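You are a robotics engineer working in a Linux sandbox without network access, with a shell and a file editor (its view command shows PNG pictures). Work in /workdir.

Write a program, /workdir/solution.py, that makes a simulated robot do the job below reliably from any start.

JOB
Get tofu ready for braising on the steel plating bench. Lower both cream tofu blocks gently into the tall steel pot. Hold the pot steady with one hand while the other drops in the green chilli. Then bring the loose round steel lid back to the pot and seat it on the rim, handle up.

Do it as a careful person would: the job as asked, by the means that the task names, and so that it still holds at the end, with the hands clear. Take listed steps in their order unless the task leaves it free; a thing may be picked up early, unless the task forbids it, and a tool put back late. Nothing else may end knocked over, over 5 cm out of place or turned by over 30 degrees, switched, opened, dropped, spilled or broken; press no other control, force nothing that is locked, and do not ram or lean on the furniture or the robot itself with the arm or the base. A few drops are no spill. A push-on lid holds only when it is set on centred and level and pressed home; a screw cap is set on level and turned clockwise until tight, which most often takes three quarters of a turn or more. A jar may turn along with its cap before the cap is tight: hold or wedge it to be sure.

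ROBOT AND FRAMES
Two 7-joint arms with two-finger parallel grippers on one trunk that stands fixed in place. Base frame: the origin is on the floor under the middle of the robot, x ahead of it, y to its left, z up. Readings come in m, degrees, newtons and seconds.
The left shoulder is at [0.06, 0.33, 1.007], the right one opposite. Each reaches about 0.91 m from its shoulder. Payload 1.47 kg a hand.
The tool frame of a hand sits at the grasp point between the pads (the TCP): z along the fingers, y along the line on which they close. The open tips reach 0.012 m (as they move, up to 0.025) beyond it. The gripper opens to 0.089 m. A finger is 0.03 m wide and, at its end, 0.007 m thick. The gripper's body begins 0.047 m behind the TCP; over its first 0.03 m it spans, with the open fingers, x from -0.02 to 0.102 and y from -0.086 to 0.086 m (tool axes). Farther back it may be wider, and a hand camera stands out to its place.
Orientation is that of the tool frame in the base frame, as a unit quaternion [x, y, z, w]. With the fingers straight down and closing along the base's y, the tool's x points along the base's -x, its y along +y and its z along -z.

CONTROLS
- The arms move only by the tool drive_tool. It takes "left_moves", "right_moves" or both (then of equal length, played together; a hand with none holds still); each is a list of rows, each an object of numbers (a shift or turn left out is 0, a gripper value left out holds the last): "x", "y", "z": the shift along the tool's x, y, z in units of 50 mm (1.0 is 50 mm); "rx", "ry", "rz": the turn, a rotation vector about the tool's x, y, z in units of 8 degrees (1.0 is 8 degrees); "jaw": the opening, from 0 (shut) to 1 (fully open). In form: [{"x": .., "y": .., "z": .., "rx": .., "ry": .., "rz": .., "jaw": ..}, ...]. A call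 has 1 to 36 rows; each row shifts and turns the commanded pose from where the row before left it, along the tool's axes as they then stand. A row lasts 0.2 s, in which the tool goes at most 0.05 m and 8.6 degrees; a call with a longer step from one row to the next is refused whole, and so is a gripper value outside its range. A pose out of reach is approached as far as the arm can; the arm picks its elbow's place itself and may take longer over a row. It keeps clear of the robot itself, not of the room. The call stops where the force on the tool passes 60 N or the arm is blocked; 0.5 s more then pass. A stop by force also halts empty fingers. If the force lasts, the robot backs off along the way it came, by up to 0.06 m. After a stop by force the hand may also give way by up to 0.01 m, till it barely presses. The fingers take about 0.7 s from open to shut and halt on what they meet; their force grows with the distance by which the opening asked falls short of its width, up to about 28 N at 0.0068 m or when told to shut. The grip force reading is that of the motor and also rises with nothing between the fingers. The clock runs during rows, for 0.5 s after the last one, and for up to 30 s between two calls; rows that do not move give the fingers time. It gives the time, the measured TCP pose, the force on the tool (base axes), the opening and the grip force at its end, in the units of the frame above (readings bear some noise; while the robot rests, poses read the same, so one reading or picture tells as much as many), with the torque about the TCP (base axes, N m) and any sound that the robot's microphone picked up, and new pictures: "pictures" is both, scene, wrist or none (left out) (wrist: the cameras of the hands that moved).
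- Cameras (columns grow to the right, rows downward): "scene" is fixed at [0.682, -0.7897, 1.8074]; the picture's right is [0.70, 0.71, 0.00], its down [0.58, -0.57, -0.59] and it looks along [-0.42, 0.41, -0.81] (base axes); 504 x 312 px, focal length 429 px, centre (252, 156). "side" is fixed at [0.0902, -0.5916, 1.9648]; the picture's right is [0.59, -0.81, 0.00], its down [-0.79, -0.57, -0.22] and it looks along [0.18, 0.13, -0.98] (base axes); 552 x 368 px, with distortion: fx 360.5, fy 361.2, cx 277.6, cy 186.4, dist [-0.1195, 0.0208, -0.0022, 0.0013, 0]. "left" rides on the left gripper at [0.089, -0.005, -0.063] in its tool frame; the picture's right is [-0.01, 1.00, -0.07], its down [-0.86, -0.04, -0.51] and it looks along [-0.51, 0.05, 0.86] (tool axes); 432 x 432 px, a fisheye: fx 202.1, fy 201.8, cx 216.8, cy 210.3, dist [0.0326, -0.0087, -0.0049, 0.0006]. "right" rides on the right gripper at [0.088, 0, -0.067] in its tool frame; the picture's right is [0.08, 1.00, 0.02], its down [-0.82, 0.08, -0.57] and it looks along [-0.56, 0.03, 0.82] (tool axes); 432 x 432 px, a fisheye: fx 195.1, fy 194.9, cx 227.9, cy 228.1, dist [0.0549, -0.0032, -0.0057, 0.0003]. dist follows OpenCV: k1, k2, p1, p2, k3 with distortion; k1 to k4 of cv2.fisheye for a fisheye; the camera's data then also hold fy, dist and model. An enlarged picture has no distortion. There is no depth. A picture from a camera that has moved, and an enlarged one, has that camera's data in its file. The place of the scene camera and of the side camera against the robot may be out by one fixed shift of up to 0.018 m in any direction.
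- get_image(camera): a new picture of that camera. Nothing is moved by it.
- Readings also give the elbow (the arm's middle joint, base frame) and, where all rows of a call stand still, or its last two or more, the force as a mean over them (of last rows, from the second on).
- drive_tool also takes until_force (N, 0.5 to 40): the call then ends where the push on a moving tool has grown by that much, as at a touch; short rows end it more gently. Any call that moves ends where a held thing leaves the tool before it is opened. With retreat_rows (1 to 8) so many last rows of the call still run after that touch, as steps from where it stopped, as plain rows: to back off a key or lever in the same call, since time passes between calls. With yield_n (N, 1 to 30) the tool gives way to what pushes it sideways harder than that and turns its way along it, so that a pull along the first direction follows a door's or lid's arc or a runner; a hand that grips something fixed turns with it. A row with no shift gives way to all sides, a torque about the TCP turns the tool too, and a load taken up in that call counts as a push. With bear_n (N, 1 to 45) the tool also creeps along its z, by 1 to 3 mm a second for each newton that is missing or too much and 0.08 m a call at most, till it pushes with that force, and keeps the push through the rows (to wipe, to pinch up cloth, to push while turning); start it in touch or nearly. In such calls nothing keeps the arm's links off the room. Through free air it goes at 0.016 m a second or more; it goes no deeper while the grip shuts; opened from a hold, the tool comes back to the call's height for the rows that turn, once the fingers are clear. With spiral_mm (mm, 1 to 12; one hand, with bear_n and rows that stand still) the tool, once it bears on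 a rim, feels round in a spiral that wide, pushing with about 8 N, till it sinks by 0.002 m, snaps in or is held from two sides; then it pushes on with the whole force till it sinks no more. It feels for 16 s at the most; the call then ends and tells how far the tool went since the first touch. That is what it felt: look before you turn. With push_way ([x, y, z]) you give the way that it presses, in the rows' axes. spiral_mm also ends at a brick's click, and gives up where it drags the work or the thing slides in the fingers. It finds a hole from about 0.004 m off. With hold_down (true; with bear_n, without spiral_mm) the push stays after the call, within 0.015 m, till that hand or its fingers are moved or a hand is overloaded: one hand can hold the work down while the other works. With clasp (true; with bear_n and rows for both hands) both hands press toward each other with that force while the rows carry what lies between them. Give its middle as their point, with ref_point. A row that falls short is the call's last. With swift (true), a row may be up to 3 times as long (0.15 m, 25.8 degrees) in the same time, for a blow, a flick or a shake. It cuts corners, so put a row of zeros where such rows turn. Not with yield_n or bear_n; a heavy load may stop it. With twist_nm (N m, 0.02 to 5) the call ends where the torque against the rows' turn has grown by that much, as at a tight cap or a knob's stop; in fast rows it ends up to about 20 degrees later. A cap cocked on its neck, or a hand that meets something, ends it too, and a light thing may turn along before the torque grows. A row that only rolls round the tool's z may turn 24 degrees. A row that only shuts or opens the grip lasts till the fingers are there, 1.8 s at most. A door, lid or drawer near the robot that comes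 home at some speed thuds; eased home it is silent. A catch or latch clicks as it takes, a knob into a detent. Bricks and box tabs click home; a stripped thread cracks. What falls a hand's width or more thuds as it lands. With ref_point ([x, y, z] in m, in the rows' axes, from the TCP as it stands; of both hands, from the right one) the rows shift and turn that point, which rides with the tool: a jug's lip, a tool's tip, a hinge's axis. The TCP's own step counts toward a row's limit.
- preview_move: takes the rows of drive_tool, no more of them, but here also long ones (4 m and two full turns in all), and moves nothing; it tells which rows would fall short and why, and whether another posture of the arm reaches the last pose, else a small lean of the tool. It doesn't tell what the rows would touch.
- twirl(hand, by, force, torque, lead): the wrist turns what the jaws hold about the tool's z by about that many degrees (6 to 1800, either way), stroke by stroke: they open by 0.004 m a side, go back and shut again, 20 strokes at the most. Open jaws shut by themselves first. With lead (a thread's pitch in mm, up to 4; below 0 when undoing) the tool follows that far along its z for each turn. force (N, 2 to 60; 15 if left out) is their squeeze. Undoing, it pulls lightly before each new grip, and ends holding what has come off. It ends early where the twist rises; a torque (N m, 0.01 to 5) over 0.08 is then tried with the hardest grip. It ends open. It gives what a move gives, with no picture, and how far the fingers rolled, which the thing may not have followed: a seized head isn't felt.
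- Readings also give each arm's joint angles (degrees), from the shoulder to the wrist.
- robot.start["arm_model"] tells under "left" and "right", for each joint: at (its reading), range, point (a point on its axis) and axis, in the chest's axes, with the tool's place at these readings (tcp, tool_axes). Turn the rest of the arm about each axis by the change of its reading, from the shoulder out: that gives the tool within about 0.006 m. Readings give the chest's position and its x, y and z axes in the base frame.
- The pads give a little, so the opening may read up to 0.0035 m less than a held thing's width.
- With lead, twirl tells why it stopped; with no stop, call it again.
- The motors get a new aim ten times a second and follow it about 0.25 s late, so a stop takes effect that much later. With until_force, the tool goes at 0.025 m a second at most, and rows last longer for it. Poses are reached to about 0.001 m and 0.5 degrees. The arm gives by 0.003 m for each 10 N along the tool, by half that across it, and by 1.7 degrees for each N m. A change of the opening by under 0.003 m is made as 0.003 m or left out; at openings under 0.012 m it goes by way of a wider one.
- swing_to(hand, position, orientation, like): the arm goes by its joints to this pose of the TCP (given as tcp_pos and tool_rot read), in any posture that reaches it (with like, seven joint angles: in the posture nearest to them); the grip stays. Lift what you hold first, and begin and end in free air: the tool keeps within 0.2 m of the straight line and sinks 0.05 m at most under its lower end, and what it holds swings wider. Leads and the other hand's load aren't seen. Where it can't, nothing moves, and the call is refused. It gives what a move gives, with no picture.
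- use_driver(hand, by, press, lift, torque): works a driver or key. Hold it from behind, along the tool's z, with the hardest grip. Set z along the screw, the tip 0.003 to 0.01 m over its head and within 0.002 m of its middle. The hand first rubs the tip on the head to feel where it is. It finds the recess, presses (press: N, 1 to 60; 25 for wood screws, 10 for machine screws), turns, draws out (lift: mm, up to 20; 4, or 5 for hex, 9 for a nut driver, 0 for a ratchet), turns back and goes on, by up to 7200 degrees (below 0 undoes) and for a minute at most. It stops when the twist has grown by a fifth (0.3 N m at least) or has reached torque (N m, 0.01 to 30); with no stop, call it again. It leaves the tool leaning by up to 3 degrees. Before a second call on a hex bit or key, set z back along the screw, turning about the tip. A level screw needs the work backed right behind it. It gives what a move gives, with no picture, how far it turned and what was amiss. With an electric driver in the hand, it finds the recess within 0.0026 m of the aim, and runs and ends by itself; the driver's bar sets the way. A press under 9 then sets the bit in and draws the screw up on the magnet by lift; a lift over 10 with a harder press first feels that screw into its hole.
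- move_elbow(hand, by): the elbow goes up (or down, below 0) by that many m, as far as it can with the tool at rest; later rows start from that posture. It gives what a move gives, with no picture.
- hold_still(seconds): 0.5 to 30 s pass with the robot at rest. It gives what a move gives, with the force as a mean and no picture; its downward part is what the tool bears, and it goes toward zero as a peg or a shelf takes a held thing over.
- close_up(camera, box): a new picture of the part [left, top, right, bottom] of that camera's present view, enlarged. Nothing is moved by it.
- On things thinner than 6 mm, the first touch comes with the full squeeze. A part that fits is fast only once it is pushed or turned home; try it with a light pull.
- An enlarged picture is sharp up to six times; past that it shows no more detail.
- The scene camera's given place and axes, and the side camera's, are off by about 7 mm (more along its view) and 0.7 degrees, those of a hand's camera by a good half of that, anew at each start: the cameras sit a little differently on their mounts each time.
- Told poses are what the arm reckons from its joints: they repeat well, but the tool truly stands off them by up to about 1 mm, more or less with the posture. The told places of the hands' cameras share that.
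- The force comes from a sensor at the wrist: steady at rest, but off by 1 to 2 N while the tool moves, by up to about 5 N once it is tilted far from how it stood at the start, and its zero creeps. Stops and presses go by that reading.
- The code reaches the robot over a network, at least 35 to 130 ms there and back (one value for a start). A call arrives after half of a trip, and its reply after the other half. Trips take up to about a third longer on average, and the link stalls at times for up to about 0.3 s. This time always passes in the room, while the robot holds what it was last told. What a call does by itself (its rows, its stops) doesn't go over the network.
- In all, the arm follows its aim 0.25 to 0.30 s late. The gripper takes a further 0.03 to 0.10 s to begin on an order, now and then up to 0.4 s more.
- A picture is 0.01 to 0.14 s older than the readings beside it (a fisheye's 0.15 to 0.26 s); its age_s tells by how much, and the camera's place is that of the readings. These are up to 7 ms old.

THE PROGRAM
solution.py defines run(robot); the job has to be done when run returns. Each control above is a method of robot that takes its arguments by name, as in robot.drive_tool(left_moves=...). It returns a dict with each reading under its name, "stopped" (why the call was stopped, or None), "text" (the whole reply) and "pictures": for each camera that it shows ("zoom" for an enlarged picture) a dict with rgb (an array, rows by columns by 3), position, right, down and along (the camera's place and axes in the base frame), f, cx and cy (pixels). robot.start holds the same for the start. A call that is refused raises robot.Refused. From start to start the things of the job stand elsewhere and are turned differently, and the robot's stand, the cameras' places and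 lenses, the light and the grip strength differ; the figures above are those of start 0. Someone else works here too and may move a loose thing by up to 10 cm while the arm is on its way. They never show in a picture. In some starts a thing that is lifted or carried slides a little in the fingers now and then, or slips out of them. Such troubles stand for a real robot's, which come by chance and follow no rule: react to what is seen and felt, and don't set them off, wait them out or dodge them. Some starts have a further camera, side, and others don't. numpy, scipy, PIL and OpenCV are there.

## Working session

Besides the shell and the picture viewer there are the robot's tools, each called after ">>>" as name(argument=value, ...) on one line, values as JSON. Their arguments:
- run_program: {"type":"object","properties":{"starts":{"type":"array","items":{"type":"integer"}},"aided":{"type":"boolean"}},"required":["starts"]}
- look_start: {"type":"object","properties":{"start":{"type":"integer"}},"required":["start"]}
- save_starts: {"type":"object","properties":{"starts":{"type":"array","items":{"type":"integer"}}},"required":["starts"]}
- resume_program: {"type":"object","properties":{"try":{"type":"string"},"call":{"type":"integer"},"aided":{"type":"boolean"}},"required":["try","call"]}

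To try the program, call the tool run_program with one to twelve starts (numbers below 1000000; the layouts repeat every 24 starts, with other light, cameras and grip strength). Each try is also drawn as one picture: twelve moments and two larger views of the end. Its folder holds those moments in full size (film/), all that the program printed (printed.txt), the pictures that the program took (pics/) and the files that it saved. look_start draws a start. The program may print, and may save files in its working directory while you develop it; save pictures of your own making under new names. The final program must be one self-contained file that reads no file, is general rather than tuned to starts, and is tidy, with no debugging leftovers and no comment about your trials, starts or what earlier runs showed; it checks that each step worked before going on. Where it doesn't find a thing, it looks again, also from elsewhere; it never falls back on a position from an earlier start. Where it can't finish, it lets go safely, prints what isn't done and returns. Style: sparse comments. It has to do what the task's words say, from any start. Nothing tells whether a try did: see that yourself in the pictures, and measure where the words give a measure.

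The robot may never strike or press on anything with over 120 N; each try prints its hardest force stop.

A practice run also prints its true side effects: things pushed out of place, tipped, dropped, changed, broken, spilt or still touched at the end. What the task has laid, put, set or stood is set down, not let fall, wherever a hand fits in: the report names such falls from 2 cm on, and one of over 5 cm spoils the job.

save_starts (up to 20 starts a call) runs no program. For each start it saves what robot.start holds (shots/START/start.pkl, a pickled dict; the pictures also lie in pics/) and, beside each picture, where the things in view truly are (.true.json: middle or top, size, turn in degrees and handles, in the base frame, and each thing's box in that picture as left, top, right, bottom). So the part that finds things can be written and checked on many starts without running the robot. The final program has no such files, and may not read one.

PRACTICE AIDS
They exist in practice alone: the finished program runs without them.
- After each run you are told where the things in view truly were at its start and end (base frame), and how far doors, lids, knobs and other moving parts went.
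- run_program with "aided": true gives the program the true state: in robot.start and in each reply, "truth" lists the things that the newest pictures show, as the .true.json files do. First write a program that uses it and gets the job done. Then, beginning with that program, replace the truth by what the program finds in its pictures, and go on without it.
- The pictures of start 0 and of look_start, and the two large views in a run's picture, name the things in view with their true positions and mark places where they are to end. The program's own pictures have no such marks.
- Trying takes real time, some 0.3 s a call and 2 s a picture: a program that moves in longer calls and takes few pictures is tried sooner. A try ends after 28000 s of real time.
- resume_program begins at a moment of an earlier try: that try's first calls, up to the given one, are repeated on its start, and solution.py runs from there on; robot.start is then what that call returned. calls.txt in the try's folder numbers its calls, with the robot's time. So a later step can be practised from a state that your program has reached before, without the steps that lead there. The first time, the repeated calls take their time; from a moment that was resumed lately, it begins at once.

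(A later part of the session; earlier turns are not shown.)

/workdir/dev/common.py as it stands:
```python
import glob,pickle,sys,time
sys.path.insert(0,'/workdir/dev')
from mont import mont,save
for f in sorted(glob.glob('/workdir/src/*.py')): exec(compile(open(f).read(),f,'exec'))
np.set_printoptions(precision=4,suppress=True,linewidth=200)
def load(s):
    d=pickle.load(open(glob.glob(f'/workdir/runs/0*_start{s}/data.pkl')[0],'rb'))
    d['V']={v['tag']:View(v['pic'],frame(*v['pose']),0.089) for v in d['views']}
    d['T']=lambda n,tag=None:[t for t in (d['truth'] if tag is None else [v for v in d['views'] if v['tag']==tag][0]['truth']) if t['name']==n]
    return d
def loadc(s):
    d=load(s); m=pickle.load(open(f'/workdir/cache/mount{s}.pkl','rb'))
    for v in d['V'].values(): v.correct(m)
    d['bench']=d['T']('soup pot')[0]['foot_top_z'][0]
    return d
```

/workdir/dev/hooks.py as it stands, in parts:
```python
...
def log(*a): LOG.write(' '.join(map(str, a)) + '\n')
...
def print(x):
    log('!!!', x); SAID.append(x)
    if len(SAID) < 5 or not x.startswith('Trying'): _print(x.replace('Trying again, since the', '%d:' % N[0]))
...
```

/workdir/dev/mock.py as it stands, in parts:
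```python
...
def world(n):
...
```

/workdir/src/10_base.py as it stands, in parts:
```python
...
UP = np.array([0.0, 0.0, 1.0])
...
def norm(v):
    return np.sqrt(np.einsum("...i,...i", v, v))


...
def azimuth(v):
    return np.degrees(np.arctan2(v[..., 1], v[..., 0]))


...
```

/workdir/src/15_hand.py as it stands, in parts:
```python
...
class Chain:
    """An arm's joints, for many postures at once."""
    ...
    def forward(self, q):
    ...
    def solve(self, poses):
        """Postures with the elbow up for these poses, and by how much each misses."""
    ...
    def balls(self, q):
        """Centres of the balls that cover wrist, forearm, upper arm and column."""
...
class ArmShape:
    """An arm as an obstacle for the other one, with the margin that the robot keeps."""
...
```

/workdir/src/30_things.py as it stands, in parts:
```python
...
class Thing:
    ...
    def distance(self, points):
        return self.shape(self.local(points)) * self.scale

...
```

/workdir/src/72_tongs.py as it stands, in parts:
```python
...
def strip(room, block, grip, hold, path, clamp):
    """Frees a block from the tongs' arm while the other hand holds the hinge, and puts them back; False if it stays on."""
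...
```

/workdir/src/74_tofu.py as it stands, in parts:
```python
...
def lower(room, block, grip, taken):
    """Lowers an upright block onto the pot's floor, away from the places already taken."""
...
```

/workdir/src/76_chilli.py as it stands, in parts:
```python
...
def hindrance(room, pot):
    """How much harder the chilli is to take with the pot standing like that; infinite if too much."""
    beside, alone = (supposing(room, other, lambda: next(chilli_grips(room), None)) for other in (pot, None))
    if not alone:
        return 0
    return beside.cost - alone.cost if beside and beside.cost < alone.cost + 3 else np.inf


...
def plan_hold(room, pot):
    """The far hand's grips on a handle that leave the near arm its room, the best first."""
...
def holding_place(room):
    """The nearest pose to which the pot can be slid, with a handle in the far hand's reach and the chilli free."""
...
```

View /workdir/runs/157_start429/film.png

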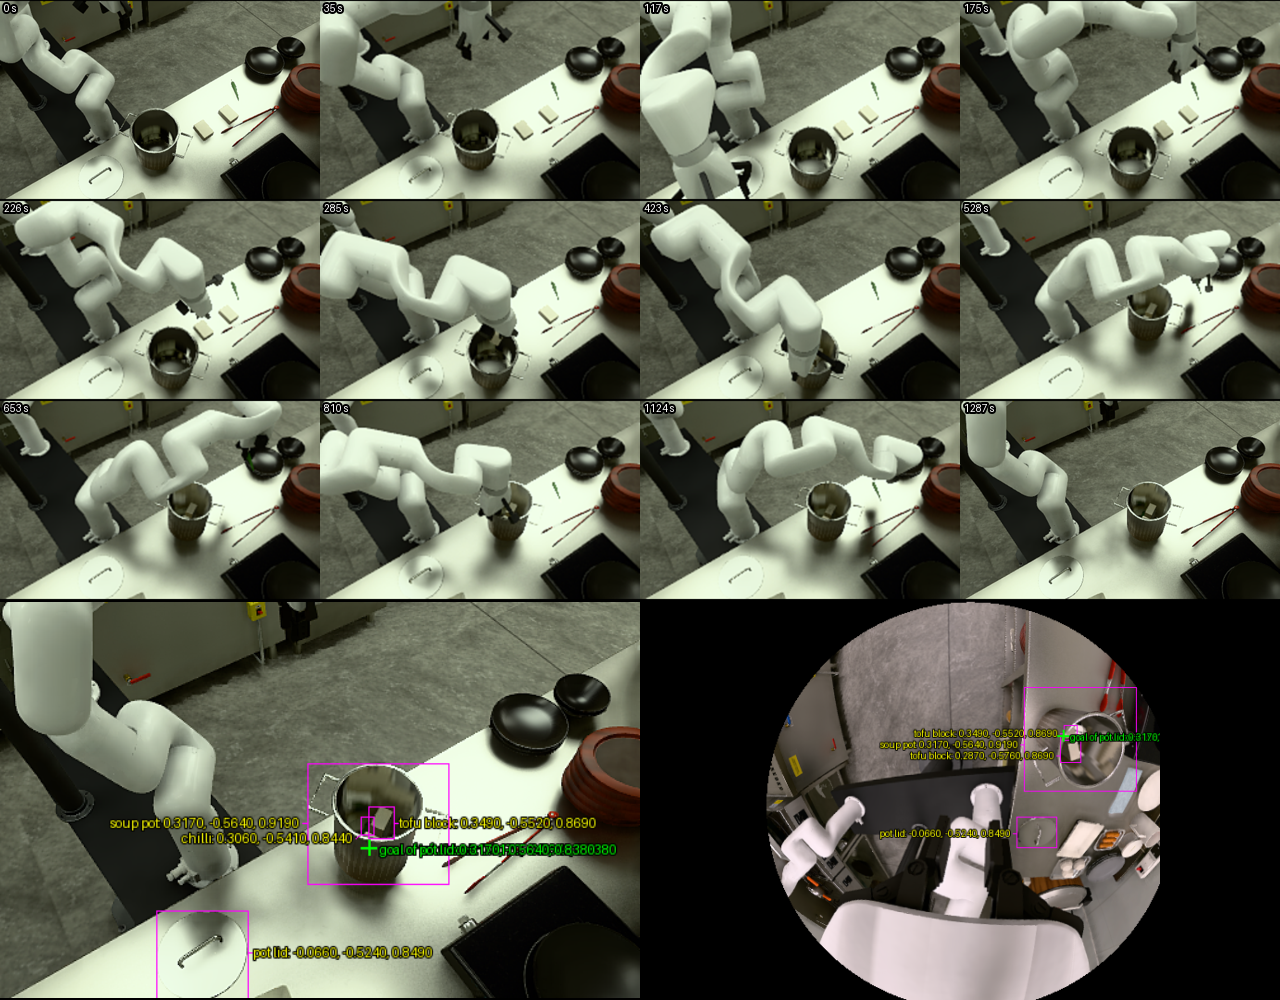

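```bash
cd /workdir; for d in runs/*_start*; do s=${d##*start}; r=${d#runs/}; r=${r%%_*}; if [[ $s =~ ^[0-9]+$ ]] && [ $((10#$s%24)) = 21 ] && [ -f $d/log.txt ] && [ $((10#$r)) -gt 60 ]; then echo $d; grep "hold_pot/jaw\|drop_in/feel\|slide_pot/ \|!!!" $d/log.txt | cut -c1-150 | head -6; fi; done 2>/dev/null | head -70; cat dev/world.py | head -60; cat dev/m.sh
```

```text
runs/075_start21
195 395s hold_pot/jaw l[0.2702, -0.4209, 0.9774] F[-0.1, -1.3, 2.5] g9.0/27.6 q[35, 58, 55, 95, 2, -30, 47] 
197 403s drop_in/feel/move r[0.3112, -0.5446, 0.9918] F[0.7, 0.0, -0.3] g16.4/2.1 q[-62, -30, 18, 139, 10, 69, -50] 
runs/117_start237
184 383s hold_pot/jaw l[0.2766, -0.429, 0.9798] F[2.0, -2.2, 3.2] g8.8/28.2 q[47, 44, 38, 89, 23, -8, 50] 
186 390s drop_in/feel/move r[0.3493, -0.5461, 0.9934] F[-0.1, -0.4, 0.3] g17.6/1.2 q[-65, -30, 21, 140, 19, 62, -54] 
!!! Trying again, since the right hand lost what it held.
runs/128_start285
189 400s hold_pot/jaw l[0.276, -0.4208, 0.9796] F[-0.4, 0.1, 0.5] g8.8/28.0 q[45, 43, 39, 90, 25, -5, 36] 
191 407s drop_in/feel/move r[0.2636, -0.573, 0.99] F[0.2, 0.7, -0.1] g17.6/1.3 q[-81, -35, 26, 141, 15, 71, -124] 
runs/157_start429
233 498s hold_pot/jaw l[0.2813, -0.441, 0.9773] F[-3.6, 2.9, -1.7] g9.0/24.2 q[38, 64, 62, 87, 16, -30, 27] 
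!!! Trying again, since the right arm found no way.
277 589s hold_pot/jaw l[0.2813, -0.4409, 0.9762] F[-3.2, 2.7, -1.6] g9.0/24.8 q[-80, -46, 144, 79, 145, 25, -30] 
!!! Trying again, since the right arm found no way.
!!! Trying again, since the right arm found no way.
323 722s hold_pot/jaw l[0.2802, -0.4269, 0.9797] F[-3.5, 3.3, -1.7] g9.0/24.8 q[-79, -43, 144, 84, 145, 26, -32] the arm was blocked (arm near the oth

import pickle, os
START = int(os.getcwd().split('start')[-1])
def cached_room(robot):
    w = pickle.load(open(f'/workdir/cache/world{START % 24}.pkl', 'rb')); room = Room(robot)
    room.pot, room.lid, room.chilli, room.tongs = Pot(**w['pot']), Lid(**w['lid']), Chilli(**w['chilli']), Tongs(**w['tongs'])
    room.blocks = [Block(**b) for b in w['blocks'][:2]]; room.bench = Bench.__new__(Bench); vars(room.bench).update(w['bench'])
    room.height = room.bench.height = next((t['centre'][2] - 0.09 for t in robot.start['truth'] if t['name'] == 'soup pot'), room.bench.height)
    for t in room.things()[1:]: t.foot = at_height(t.foot, room.height)
    room.near, room.far = sorted((room.near, room.far), key=lambda a: norm(a.chain.shoulder - room.pot.foot))
    room.far.park(); any(room.near.swing(p) for p in room.lookouts(room.blocks[0].foot, 0.46, 0, 15))
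    return room
cd /workdir/dev; k=$1; shift; A=(); B=(); i=0; for n in "$@"; do if (( i++ % 2 )); then B+=($n); else A+=($n); fi; done
python3 mock.py $k ${A[@]} > /tmp/a.txt 2>&1 & python3 mock.py $k ${B[@]} > /tmp/b.txt 2>&1; wait; cat /tmp/a.txt /tmp/b.txt | grep -v "^trouble" | sort -s -n -k1,1
```

```bash
cd /workdir; cat dev/mock.py; cat dev/hooks.py
```

```text
import os; os.environ['OMP_NUM_THREADS']=os.environ['OPENBLAS_NUM_THREADS']='1'
import common
from common import *
import traceback
class Mock:
    class Refused(Exception): pass
    def __init__(s,start):
        s.start=start; s.st=dict(start); s.ch={h:Chain(start,h) for h in('left','right')}; s.rows=0
    def pose(s,h): return frame(s.st[h+'_tcp_pos'],Rotation.from_quat(s.st[h+'_tool_rot']).as_matrix())
    def set(s,h,T,q=None):
        q=np.radians(s.st[h+'_joint angles'] if q is None else q)[None]
        for _ in range(8): q,m=s.ch[h].improve(q,T[None])
        if (m[0]>0.003 or (q<s.ch[h].low).any() or (q>s.ch[h].high).any()) and not (OUT and OUT[-1].startswith('!UNR')): say('!UNR%s %.3f'%(np.degrees(q[0]).round().astype(int).tolist(),m[0]))
        s.st[h+'_tcp_pos']=T[:3,3]; s.st[h+'_tool_rot']=Rotation.from_matrix(T[:3,:3]).as_quat(); s.st[h+'_joint angles']=np.degrees(q[0])
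    def drive_tool(s,left_moves=None,right_moves=None,**k):
        h='left' if left_moves else 'right'; T=s.pose(h)
        for r in left_moves or right_moves:
            g=lambda *a:np.array([r.get(x,0.) for x in a]); s.rows+=1
            assert norm(g('x','y','z'))<=1 and norm(g('rx','ry','rz'))*8<=8.6
            T=T@frame(g('x','y','z')*.05,turn(np.radians(8*g('rx','ry','rz'))))
            if 'jaw' in r: s.st[h+'_finger_gap']=max(r['jaw']*.089,0.008); s.st[h+'_finger_force']=4
            s.set(h,T)
        return dict(s.st,stopped=None)
    def swing_to(s,hand,position,orientation,like):
        say('sw'); s.set(hand,frame(position,Rotation.from_quat(orientation).as_matrix()),like); return s.st
    def move_elbow(s,hand,by):
        T=s.pose(hand); q=np.radians(s.st[hand+'_joint angles'])[None]; c=s.ch[hand]; say('e'+(str(np.degrees(q[0]).round().astype(int).tolist()) if os.environ.get('V') else ''))
        z=lambda q:c.forward(q)[1][0,3,2]; top=z(q)+by
        for i in range(60):
            F,P,A=c.forward(q); n=np.linalg.svd(np.c_[np.cross(A[0],F[0,:3,3]-P[0]),A[0]].T)[2][-1]
            p=max((q+.05*n,q-.05*n),key=z)
            for _ in range(3): p=c.improve(p,T[None])[0]
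            if (p<c.low+.05).any() or (p>c.high-.05).any() or z(p)<z(q) or z(q)>top: break
            q=p
        s.set(hand,T,np.degrees(q[0])); return s.st
    def hold_still(s,seconds): return s.st
OUT=[]
def say(x): OUT.append(x)
def world(n):
    w=pickle.load(open(f'/workdir/cache/world{n%24}.pkl','rb')); room=Room(Mock(w['start']))
    room.pot,room.lid,room.chilli,room.tongs=Pot(**w['pot']),Lid(**w['lid']),Chilli(**w['chilli']),Tongs(**w['tongs'])
    room.blocks=[Block(**b) for b in w['blocks'][:2]]; room.bench=Bench.__new__(Bench); vars(room.bench).update(w['bench']); room.height=room.bench.height
    for t in room.things()[1:]: t.foot=at_height(t.foot,room.height)
    room.near,room.far=sorted((room.near,room.far),key=lambda a:norm(a.chain.shoulder-room.pot.foot))
    if n>=24:
        rng=np.random.default_rng(n); t=[room.pot,room.chilli,room.lid,min(room.blocks,key=lambda b:norm(b.foot-room.pot.foot))][(n//24-1)%4]; f=t.foot
        for _ in range(100):
            t.foot=f+rng.uniform(.05,.1)*heading(rng.uniform(0,360))
            if room.free(t.body()*[1,1,0]+room.height*UP,[t]).min()>0.008 or (t is room.pot and room.free(t.foot[None],[t])[0]>0.09): break
        else: t.foot=f
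        say('%s%s'%(t.NAME,(t.foot-f)[:2].round(2)))
    room.far.park(); room.near.swing(next(room.lookouts(room.pot.foot,0.46,0,15))); del OUT[-2:]
    return room
Room.snap=lambda s,*a:[None,None]
Room.spot=lambda s,*a,**k:True
Room.glance=lambda s,*a:None
Room.agrees=lambda s,*a:True
common.print=lambda x:say('!'+x[20:])
common.fit=lambda t,*a,**k:(t,9)
def trace(name,show=lambda a,r:''):
    if not hasattr(common,name): return
    f=getattr(common,name)
    def g(*a,**k):
        t=time.time(); r=f(*a,**k); say(name.replace('plan_','')[:5]+show(a,r)+('[%ds]'%(time.time()-t) if time.time()-t>6 else '')); return r
    setattr(common,name,g)


trace('nudge_tongs'); trace('lower'); trace('slide_pot',lambda a,r:'%s y%d'%(a[1][:2,3].round(2),azimuth(a[1][:3,0])));trace('hold_pot',lambda a,r:'%.1f'%next(plan_hold(a[0],a[0].pot))[0])
_p=common.pick
def p(room,thing,grip,*a,**k): say('<%s %.1f>'%(thing.NAME[:3],grip.cost)); return _p(room,thing,grip,*a,**k)
common.pick=p
_r=Arm.route
def r(s,start,j,goal,*a,**k):
    path=_r(s,start,j,goal,*a,**k)
    if path is None and not k: say('x'+s.name[0])
    return path
common.landed_in_pot=lambda room,t,shown: norm(t.foot-room.pot.foot)<.09 and (t is room.chilli or shown(None) or True)
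common.find=lambda *a:[]
_sh=common.shed; common.shed=lambda *a:_sh(*a) or True
Arm.route=r; common.swivel=lambda *a:np.eye(4)
if __name__=='__main__':
    for n in map(int,sys.argv[2:]):
        OUT.clear(); room=world(n); t=time.time()
        try:
            if 't' in sys.argv[1]: common.tofu_into_pot(room)
            room.blocks=[]
            if 'c' in sys.argv[1]: common.chilli_into_pot(room)
            room.chilli=None
            if 'l' in sys.argv[1]: common.lid_onto_pot(room)
        except Trouble as e: say('FAIL %s @%s'%(e,[f.name+':%d'%f.lineno for f in traceback.extract_tb(e.__traceback__) if len(f.name)>1][2:]))
        print(n,' '.join(OUT),'| %ds %drows'%(time.time()-t,room.robot.rows),flush=True)

# ---- dev hooks
import pickle, sys, time, traceback
LOG = open("log.txt", "w", buffering=1)
REC = dict(follows=[], snaps=[])
def log(*a): LOG.write(' '.join(map(str, a)) + '\n')
np.set_printoptions(precision=4, suppress=True, linewidth=200)
def _wrap(owner, name, before=None, after=None):
    f = owner[name] if isinstance(owner, dict) else getattr(owner, name)
    def g(*a, **k):
        x = before(*a, **k) if before else None
        r = f(*a, **k)
        if after: after(r, x, *a, **k)
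        return r
    if isinstance(owner, dict): owner[name] = g
    else: setattr(owner, name, g)
def _where(): return '/'.join(f.name for f in traceback.extract_stack()[:-2] if len(f.name) > 1 and f.name[0] not in '_<' and f.name != 'follow').split('run/')[-1].split('/', 1)[-1]
N = [0]
def _call(r, x, room, control, **k):
    N[0] += 1; REC['room'] = room
    h = k.get('hand') or ('left' if 'left_moves' in k else 'right' if 'right_moves' in k else None)
    if 'truth' in r and control == 'get_image':
        log('   truth', [(t['name'].split()[-1], t['centre'], t.get('top_z') or t.get('yaw')) for t in r['truth'] if t['name'] in ('tofu block', 'soup pot', 'tongs', 'chilli', 'pot lid')])
    for line in r.get('text', '').splitlines():
        if 'sound' in line.lower() or 'heard' in line.lower(): log('   SOUND', line[:100])
    if h:
        log('%d %.0fs %s %s%s F%s g%.1f/%.1f q%s %s' % (N[0], r['clock'], _where(), h[0], [round(v, 4) for v in r[h + '_tcp_pos']], r[h + '_ft_force'], 1000 * r[h + '_finger_gap'], r[h + '_finger_force'],
            [int(v) for v in r[h + '_joint angles']], (r['stopped'] or '').split('): ')[-1].split(';')[0].replace('the force on the tool changed by as much as was asked', 'TOUCH')))
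_wrap(Room, 'call', None, _call)
_wrap(Arm, 'follow', lambda s, *a, **k: s.read('joint angles'), lambda r, q, s, path, *a, **k: r or REC['follows'].append((s.name, q, np.array(path), s.read('joint angles'))))
def _snap(r, x, room, *a):
    log('   snap', len(REC['snaps']), _where())
    REC['snaps'].append(dict(where=_where(), tool=room.near.pose, gap=room.near.gap, load=room.near.load, mount=room.mount, height=room.height, truth=room.latest.get('truth'),
        things=[(type(t).__name__, dict(vars(t))) for t in room.things() + list(room.near.held) if isinstance(t, Thing)],
        pics=[dict(rgb=v.rgb, model=v.model, dist=v.dist, f=v.f[0], fy=v.f[1], cx=v.c[0] + .5, cy=v.c[1] + .5, position=v.told[0], right=v.told[1][:, 0], down=v.told[1][:, 1], along=v.told[1][:, 2]) for v in r]))
_wrap(Room, 'snap', None, _snap)
def _s(t, s): return '%s y%.0f%s =%.2f' % (t.foot, t.yaw, ' h%.0f' % (1000 * t.size[2]) if isinstance(t, Block) else '', s)
_wrap(globals(), 'find', None, lambda r, x, t, *a, **k: 'rise' in k or log('   find', t.NAME, ' | '.join(_s(*p) for p in r[:3])))
_wrap(globals(), 'fit', None, lambda r, x, t, *a, **k: _where().split('/')[-1] in ('find', 'pot_guesses', 'glance') or log('   fit', t.NAME, _s(*r), 'd', (1000 * (r[0].foot - t.foot)).round(1), 's%.3f' % r[0].scale))
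_wrap(globals(), 'calibrate', None, lambda r, *a: log('   mount', (r * [1000, 1000, 1000, 57, 57, 57]).round(2)))
_wrap(globals(), 'skewer', None, lambda r, *a: log('   skewer', np.array(r)))
_wrap(Arm, 'route', None, lambda r, *a, **k: r is None and log('   NOROUTE'))
_wrap(Arm, 'weight', None, lambda r, x, a: log('   weight', a.name, round(r, 2)))
_print = print
SAID = []
def print(x):
    log('!!!', x); SAID.append(x)
    if len(SAID) < 5 or not x.startswith('Trying'): _print(x.replace('Trying again, since the', '%d:' % N[0]))
_run = run
def run(robot):
    try:
        _run(robot)
    except BaseException:
        log(traceback.format_exc()[-900:]); print(traceback.format_exc().splitlines()[-1])
    finally:
        room = REC.pop('room', None); REC['start'] = {k: v for k, v in robot.start.items() if k != 'pictures'}
        if room and room.bench: REC['bench'] = {k: v.astype('f4') if isinstance(v, np.ndarray) else v for k, v in vars(room.bench).items()}
        pickle.dump(REC, open('rec.pkl', 'wb')); log('cpu', time.process_time())
```

```bash
cd /workdir; cat > dev/t_429.py <<'E'
import mock
from mock import *
import glob,re
R=pickle.load(open('/workdir/runs/157_start429/rec.pkl','rb'))
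L,Rr=Chain(R['start'],'left'),Chain(R['start'],'right')
def segs(c,q):
    T,P,A=c.forward(np.radians(q)[None]); T,P=T[0],P[0]
    return dict(upper=(P[0],P[3]),fore=(P[3],P[5]),wrist=(P[5],T[:3,3]-.16*T[:3,2]),hand=(T[:3,3]-.16*T[:3,2],T[:3,3]-.04*T[:3,2]),col=(P[0],P[0]-.2*UP)),T
def rep(ql,qr):
    (a,Tl),(b,Tr)=segs(L,ql),segs(Rr,qr); o=[]
    for i in a:
        for j in b:
            p,q=np.linspace(*a[i],25),np.linspace(*b[j],25); o.append((norm(p[:,None]-q).min(),i,j))
    o.sort()
    shl=ArmShape(Tl,.01,L.balls(np.radians(ql)[None])[0]); shr=ArmShape(Tr,.02,Rr.balls(np.radians(qr)[None])[0])
    m=(shl.distance(Rr.balls(np.radians(qr)[None])[0,:-4])-Chain.BALLS[:-4]).min()
    m2=(shr.distance(L.balls(np.radians(ql)[None])[0,:-4])-Chain.BALLS[:-4]).min()
    return ' '.join('%s/%s %.3f'%(i,j,d) for d,i,j in o[:3])+'  model r %.3f l %.3f'%(m,m2)
def scan(d,show):
    q={}
    for line in open(d+'/log.txt'):
        m=re.match(r'(\d+) \d+s (\S+) ([lr])\[.* q(\[.*?\]) (.*)',line)
        if m:
            q[m[3]]=np.array(eval(m[4]),float)
            if show(m) and len(q)==2: print(d[-12:],m[1],m[2][:22],m[3],rep(q['l'],q['r']),m[5][:40])
        elif line.startswith('!!!') and 'arm' in line: print(line.strip())
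if __name__=='__main__':
    scan('/workdir/runs/157_start429',lambda m:m[2].startswith(('drop_in/travel','drop_in/feel','hold_pot/feel')) and int(m[1]) not in range(235,240))
    for d in ['075_start21','117_start237','128_start285']: scan('/workdir/runs/'+d,lambda m:m[2].startswith(('drop_in/travel','drop_in/feel','hold_pot/feel')))
E
cd dev; python3 t_429.py
```

```text
157_start429 232 hold_pot/feel/move l fore/col 0.177 fore/upper 0.177 wrist/col 0.177  model r 0.070 l 0.024 
157_start429 234 drop_in/travel r fore/upper 0.170 wrist/upper 0.170 fore/col 0.177  model r 0.041 l 0.009 
157_start429 240 drop_in/travel r fore/upper 0.170 wrist/upper 0.170 fore/col 0.177  model r 0.043 l 0.008 
!!! Trying again, since the right arm found no way.
157_start429 276 hold_pot/feel/move l fore/upper 0.170 wrist/upper 0.170 wrist/col 0.183  model r 0.030 l -0.008 
157_start429 278 drop_in/travel r fore/upper 0.099 wrist/upper 0.099 hand/upper 0.167  model r -0.028 l -0.053 
157_start429 279 drop_in/travel r fore/upper 0.099 wrist/upper 0.099 hand/upper 0.166  model r -0.029 l -0.054 
157_start429 280 drop_in/travel/raise_e r fore/upper 0.099 wrist/upper 0.099 hand/upper 0.166  model r -0.029 l -0.054 
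!!! Trying again, since the right arm found no way.
!!! Trying again, since the right arm found no way.
157_start429 322 hold_pot/feel/move l wrist/upper 0.180 fore/upper 0.180 wrist/col 0.190  model r 0.041 l -0.000 
157_start429 324 drop_in/travel r fore/upper 0.108 wrist/upper 0.108 fore/fore 0.169  model r -0.022 l -0.046 
157_start429 325 drop_in/travel/raise_e r fore/upper 0.108 wrist/upper 0.108 fore/fore 0.169  model r -0.022 l -0.046 
!!! Trying again, since the right arm found no way.
157_start429 383 hold_pot/feel/move l fore/upper 0.168 wrist/upper 0.168 wrist/col 0.179  model r 0.030 l -0.012 
157_start429 385 drop_in/travel r fore/upper 0.106 wrist/upper 0.106 hand/upper 0.171  model r -0.023 l -0.048 
157_start429 386 drop_in/travel r fore/upper 0.106 wrist/upper 0.106 hand/upper 0.171  model r -0.023 l -0.048 
157_start429 387 drop_in/travel/raise_e r fore/upper 0.106 wrist/upper 0.106 hand/upper 0.171  model r -0.023 l -0.048 
!!! Trying again, since the right arm found no way.
157_start429 424 hold_pot/feel/move l wrist/upper 0.185 fore/upper 0.186 wrist/col 0.193  model r 0.052 l 0.005 
!!! Trying again, since the left arm fell short.
157_start429 460 hold_pot/feel/move l wrist/upper 0.186 fore/upper 0.186 wrist/col 0.192  model r 0.057 l 0.007 
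!!! Trying again, since the left arm fell short.
157_start429 516 hold_pot/feel/move l wrist/upper 0.180 fore/upper 0.181 wrist/col 0.188  model r 0.050 l 0.003 
!!! Trying again, since the left arm fell short.
157_start429 569 hold_pot/feel/move l wrist/col 0.198 wrist/upper 0.199 fore/col 0.202  model r 0.079 l 0.028 
157_start429 571 drop_in/travel r wrist/col 0.198 wrist/upper 0.199 fore/col 0.202  model r 0.103 l 0.029 
157_start429 572 drop_in/feel/move r hand/hand 0.175 wrist/col 0.198 wrist/upper 0.199  model r 0.103 l 0.029 
/075_start21 194 hold_pot/feel/move l wrist/col 0.209 wrist/upper 0.209 hand/col 0.214  model r 0.086 l 0.041 
/075_start21 196 drop_in/travel r hand/hand 0.201 wrist/upper 0.211 wrist/col 0.212  model r 0.093 l 0.042 
/075_start21 197 drop_in/feel/move r hand/hand 0.174 wrist/upper 0.211 wrist/col 0.212  model r 0.093 l 0.042 
117_start237 183 hold_pot/feel/move l wrist/upper 0.204 fore/upper 0.207 wrist/col 0.209  model r 0.075 l 0.039 
117_start237 185 drop_in/travel r hand/hand 0.191 fore/upper 0.198 wrist/upper 0.198  model r 0.063 l 0.038 
117_start237 186 drop_in/feel/move r hand/hand 0.172 wrist/upper 0.197 fore/upper 0.197  model r 0.063 l 0.038 
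128_start285 188 hold_pot/feel/move l wrist/upper 0.213 fore/upper 0.217 wrist/col 0.224  model r 0.081 l 0.058 
128_start285 190 drop_in/travel r fore/upper 0.191 wrist/upper 0.191 hand/hand 0.219  model r 0.057 l 0.032 
128_start285 191 drop_in/feel/move r fore/upper 0.192 wrist/upper 0.192 hand/hand 0.193  model r 0.058 l 0.033 
```

```bash
cd /workdir; cat > dev/t_429b.py <<'E'
from t_429 import *
def state(R,n,L):
    room=world(L); s=R['snaps'][n]; vars(room.bench).update(R['bench']); room.height=s['height']; room.blocks=[]
    for n,d in s['things']:
        t=getattr(common,n)(**d)
        if n=='Block': room.blocks.append(t)
        else: setattr(room,n.lower(),t)
    return room
if __name__=='__main__':
    k=[i for i,s in enumerate(R['snaps']) if s['where'].startswith('slide_pot/pick')]; print(k)
    room=state(R,k[0],21); print(room.pot, room.blocks)
    t=time.time(); P=holding_place(room); print(P[:3,3],azimuth(P[:3,0]),time.time()-t)
    for x,y in [(.32,-.565),(.35,-.565),(.38,-.565),(.41,-.565),(.35,-.54),(.38,-.54),(.41,-.54),(.44,-.54)]:
      for yaw in (90,118,140):
        pot=replace(room.pot,foot=np.array([x,y,room.height]),yaw=yaw)
        g=next(plan_hold(room,pot),None)
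        if g is None: print(x,y,yaw,None); continue
        q=room.far.chain.solve(g[1][None])[0]; Pt=room.far.chain.forward(q)[1][0]
        rod=np.linspace(Pt[3],Pt[5],10)
        print(x,y,yaw,'cost %.2f'%g[0],np.degrees(q[0]).round(),'fore-sh %.3f'%norm(rod-room.near.chain.shoulder).min(),'bench %.3f'%room.bench.room(pot.foot[None])[0],'tongs %.3f'%room.tongs.distance(pot.foot[None])[0],'hind %.1f'%hindrance(room,pot))
E
cd dev; python3 t_429b.py
```

```text
[36, 52, 67]
Pot(foot=array([ 0.1512, -0.6633,  0.8293]), yaw=np.float64(116.49078133161848), scale=np.float64(1.0)) []
[ 0.3262 -0.5633  0.8293] 116.49078133161849 21.29857110977173
0.32 -0.565 90 cost 0.90 [62. 44. 14. 75. 63. 11. 10.] fore-sh 0.233 bench 0.104 tongs 0.136 hind 0.0
0.32 -0.565 118 cost 1.10 [ 63.  50.   9.  86. -23. -32. 105.] fore-sh 0.251 bench 0.104 tongs 0.136 hind 0.0
0.32 -0.565 140 cost 2.46 [ 52.  58.  25.  79. -35. -29.  85.] fore-sh 0.253 bench 0.104 tongs 0.136 hind 0.0
0.35 -0.565 90 cost 0.85 [61. 46. 12. 71. 61. 15. 11.] fore-sh 0.258 bench 0.101 tongs 0.123 hind 0.0
0.35 -0.565 118 cost 0.85 [ 60.  53.  11.  82. -26. -30. 106.] fore-sh 0.258 bench 0.101 tongs 0.123 hind 0.0
0.35 -0.565 140 cost 1.85 [ 56.  51.  25.  81. -11. -15.  99.] fore-sh 0.207 bench 0.101 tongs 0.123 hind 0.0
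0.38 -0.565 90 cost 0.77 [59. 49. 11. 66. 59. 18. 13.] fore-sh 0.284 bench 0.100 tongs 0.117 hind 0.0
0.38 -0.565 118 cost 0.85 [ 53.  56.  19.  78. -31. -26. 103.] fore-sh 0.280 bench 0.100 tongs 0.117 hind 0.0
0.38 -0.565 140 cost 1.31 [ 64.  57.   7.  76. -23. -31. 111.] fore-sh 0.252 bench 0.100 tongs 0.117 hind 0.0
0.41 -0.565 90 cost 0.75 [58. 52. 11. 61. 55. 22. 16.] fore-sh 0.311 bench 0.096 tongs 0.118 hind 0.0
0.41 -0.565 118 cost 0.69 [ 79.  49. -16.  74. -14.  -2. 118.] fore-sh 0.237 bench 0.096 tongs 0.118 hind 0.0
0.41 -0.565 140 cost 1.03 [ 61.  62.  11.  67. -28. -27. 113.] fore-sh 0.264 bench 0.096 tongs 0.118 hind 0.0
0.35 -0.54 90 cost 0.85 [ 68.  47.   1.  91.  -1. -34.  85.] fore-sh 0.256 bench 0.077 tongs 0.147 hind 0.0
0.35 -0.54 118 cost 1.00 [48. 45. 35. 90. 11. -9. 65.] fore-sh 0.224 bench 0.077 tongs 0.147 hind 0.0
0.35 -0.54 140 cost 1.75 [ 54.  47.  23.  89. -17. -18. 106.] fore-sh 0.230 bench 0.077 tongs 0.147 hind 0.0
0.38 -0.54 90 cost 0.85 [ 64.  49.   2.  87.  -7. -32.  88.] fore-sh 0.284 bench 0.076 tongs 0.142 hind 0.0
0.38 -0.54 118 cost 0.86 [ 55.  51.  13.  85. -33. -31. -71.] fore-sh 0.300 bench 0.076 tongs 0.142 hind 0.0
0.38 -0.54 140 cost 1.03 [ 65.  54.   5.  81. -20. -34. 110.] fore-sh 0.247 bench 0.076 tongs 0.142 hind 0.0
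0.41 -0.54 90 cost 0.85 [ 59.  52.   4.  82. -13. -30.  91.] fore-sh 0.312 bench 0.072 tongs 0.143 hind 0.0
0.41 -0.54 118 cost 0.69 [ 82.  45. -18.  83.  -8.  -6. 112.] fore-sh 0.243 bench 0.072 tongs 0.143 hind 0.0
0.41 -0.54 140 cost 1.03 [ 60.  56.   9.  77. -27. -32. 112.] fore-sh 0.274 bench 0.072 tongs 0.143 hind 0.1
0.44 -0.54 90 cost 0.77 [54. 50. 10. 63. 59. 24. 11.] fore-sh 0.346 bench 0.068 tongs 0.150 hind 0.0
0.44 -0.54 118 cost 0.62 [ 73.  52.  -4.  81.  16. -29.  81.] fore-sh 0.230 bench 0.068 tongs 0.150 hind 0.0
0.44 -0.54 140 cost 1.00 [ 81.  50. -18.  75.  -8.  -5. 125.] fore-sh 0.228 bench 0.068 tongs 0.150 hind 1.4
```

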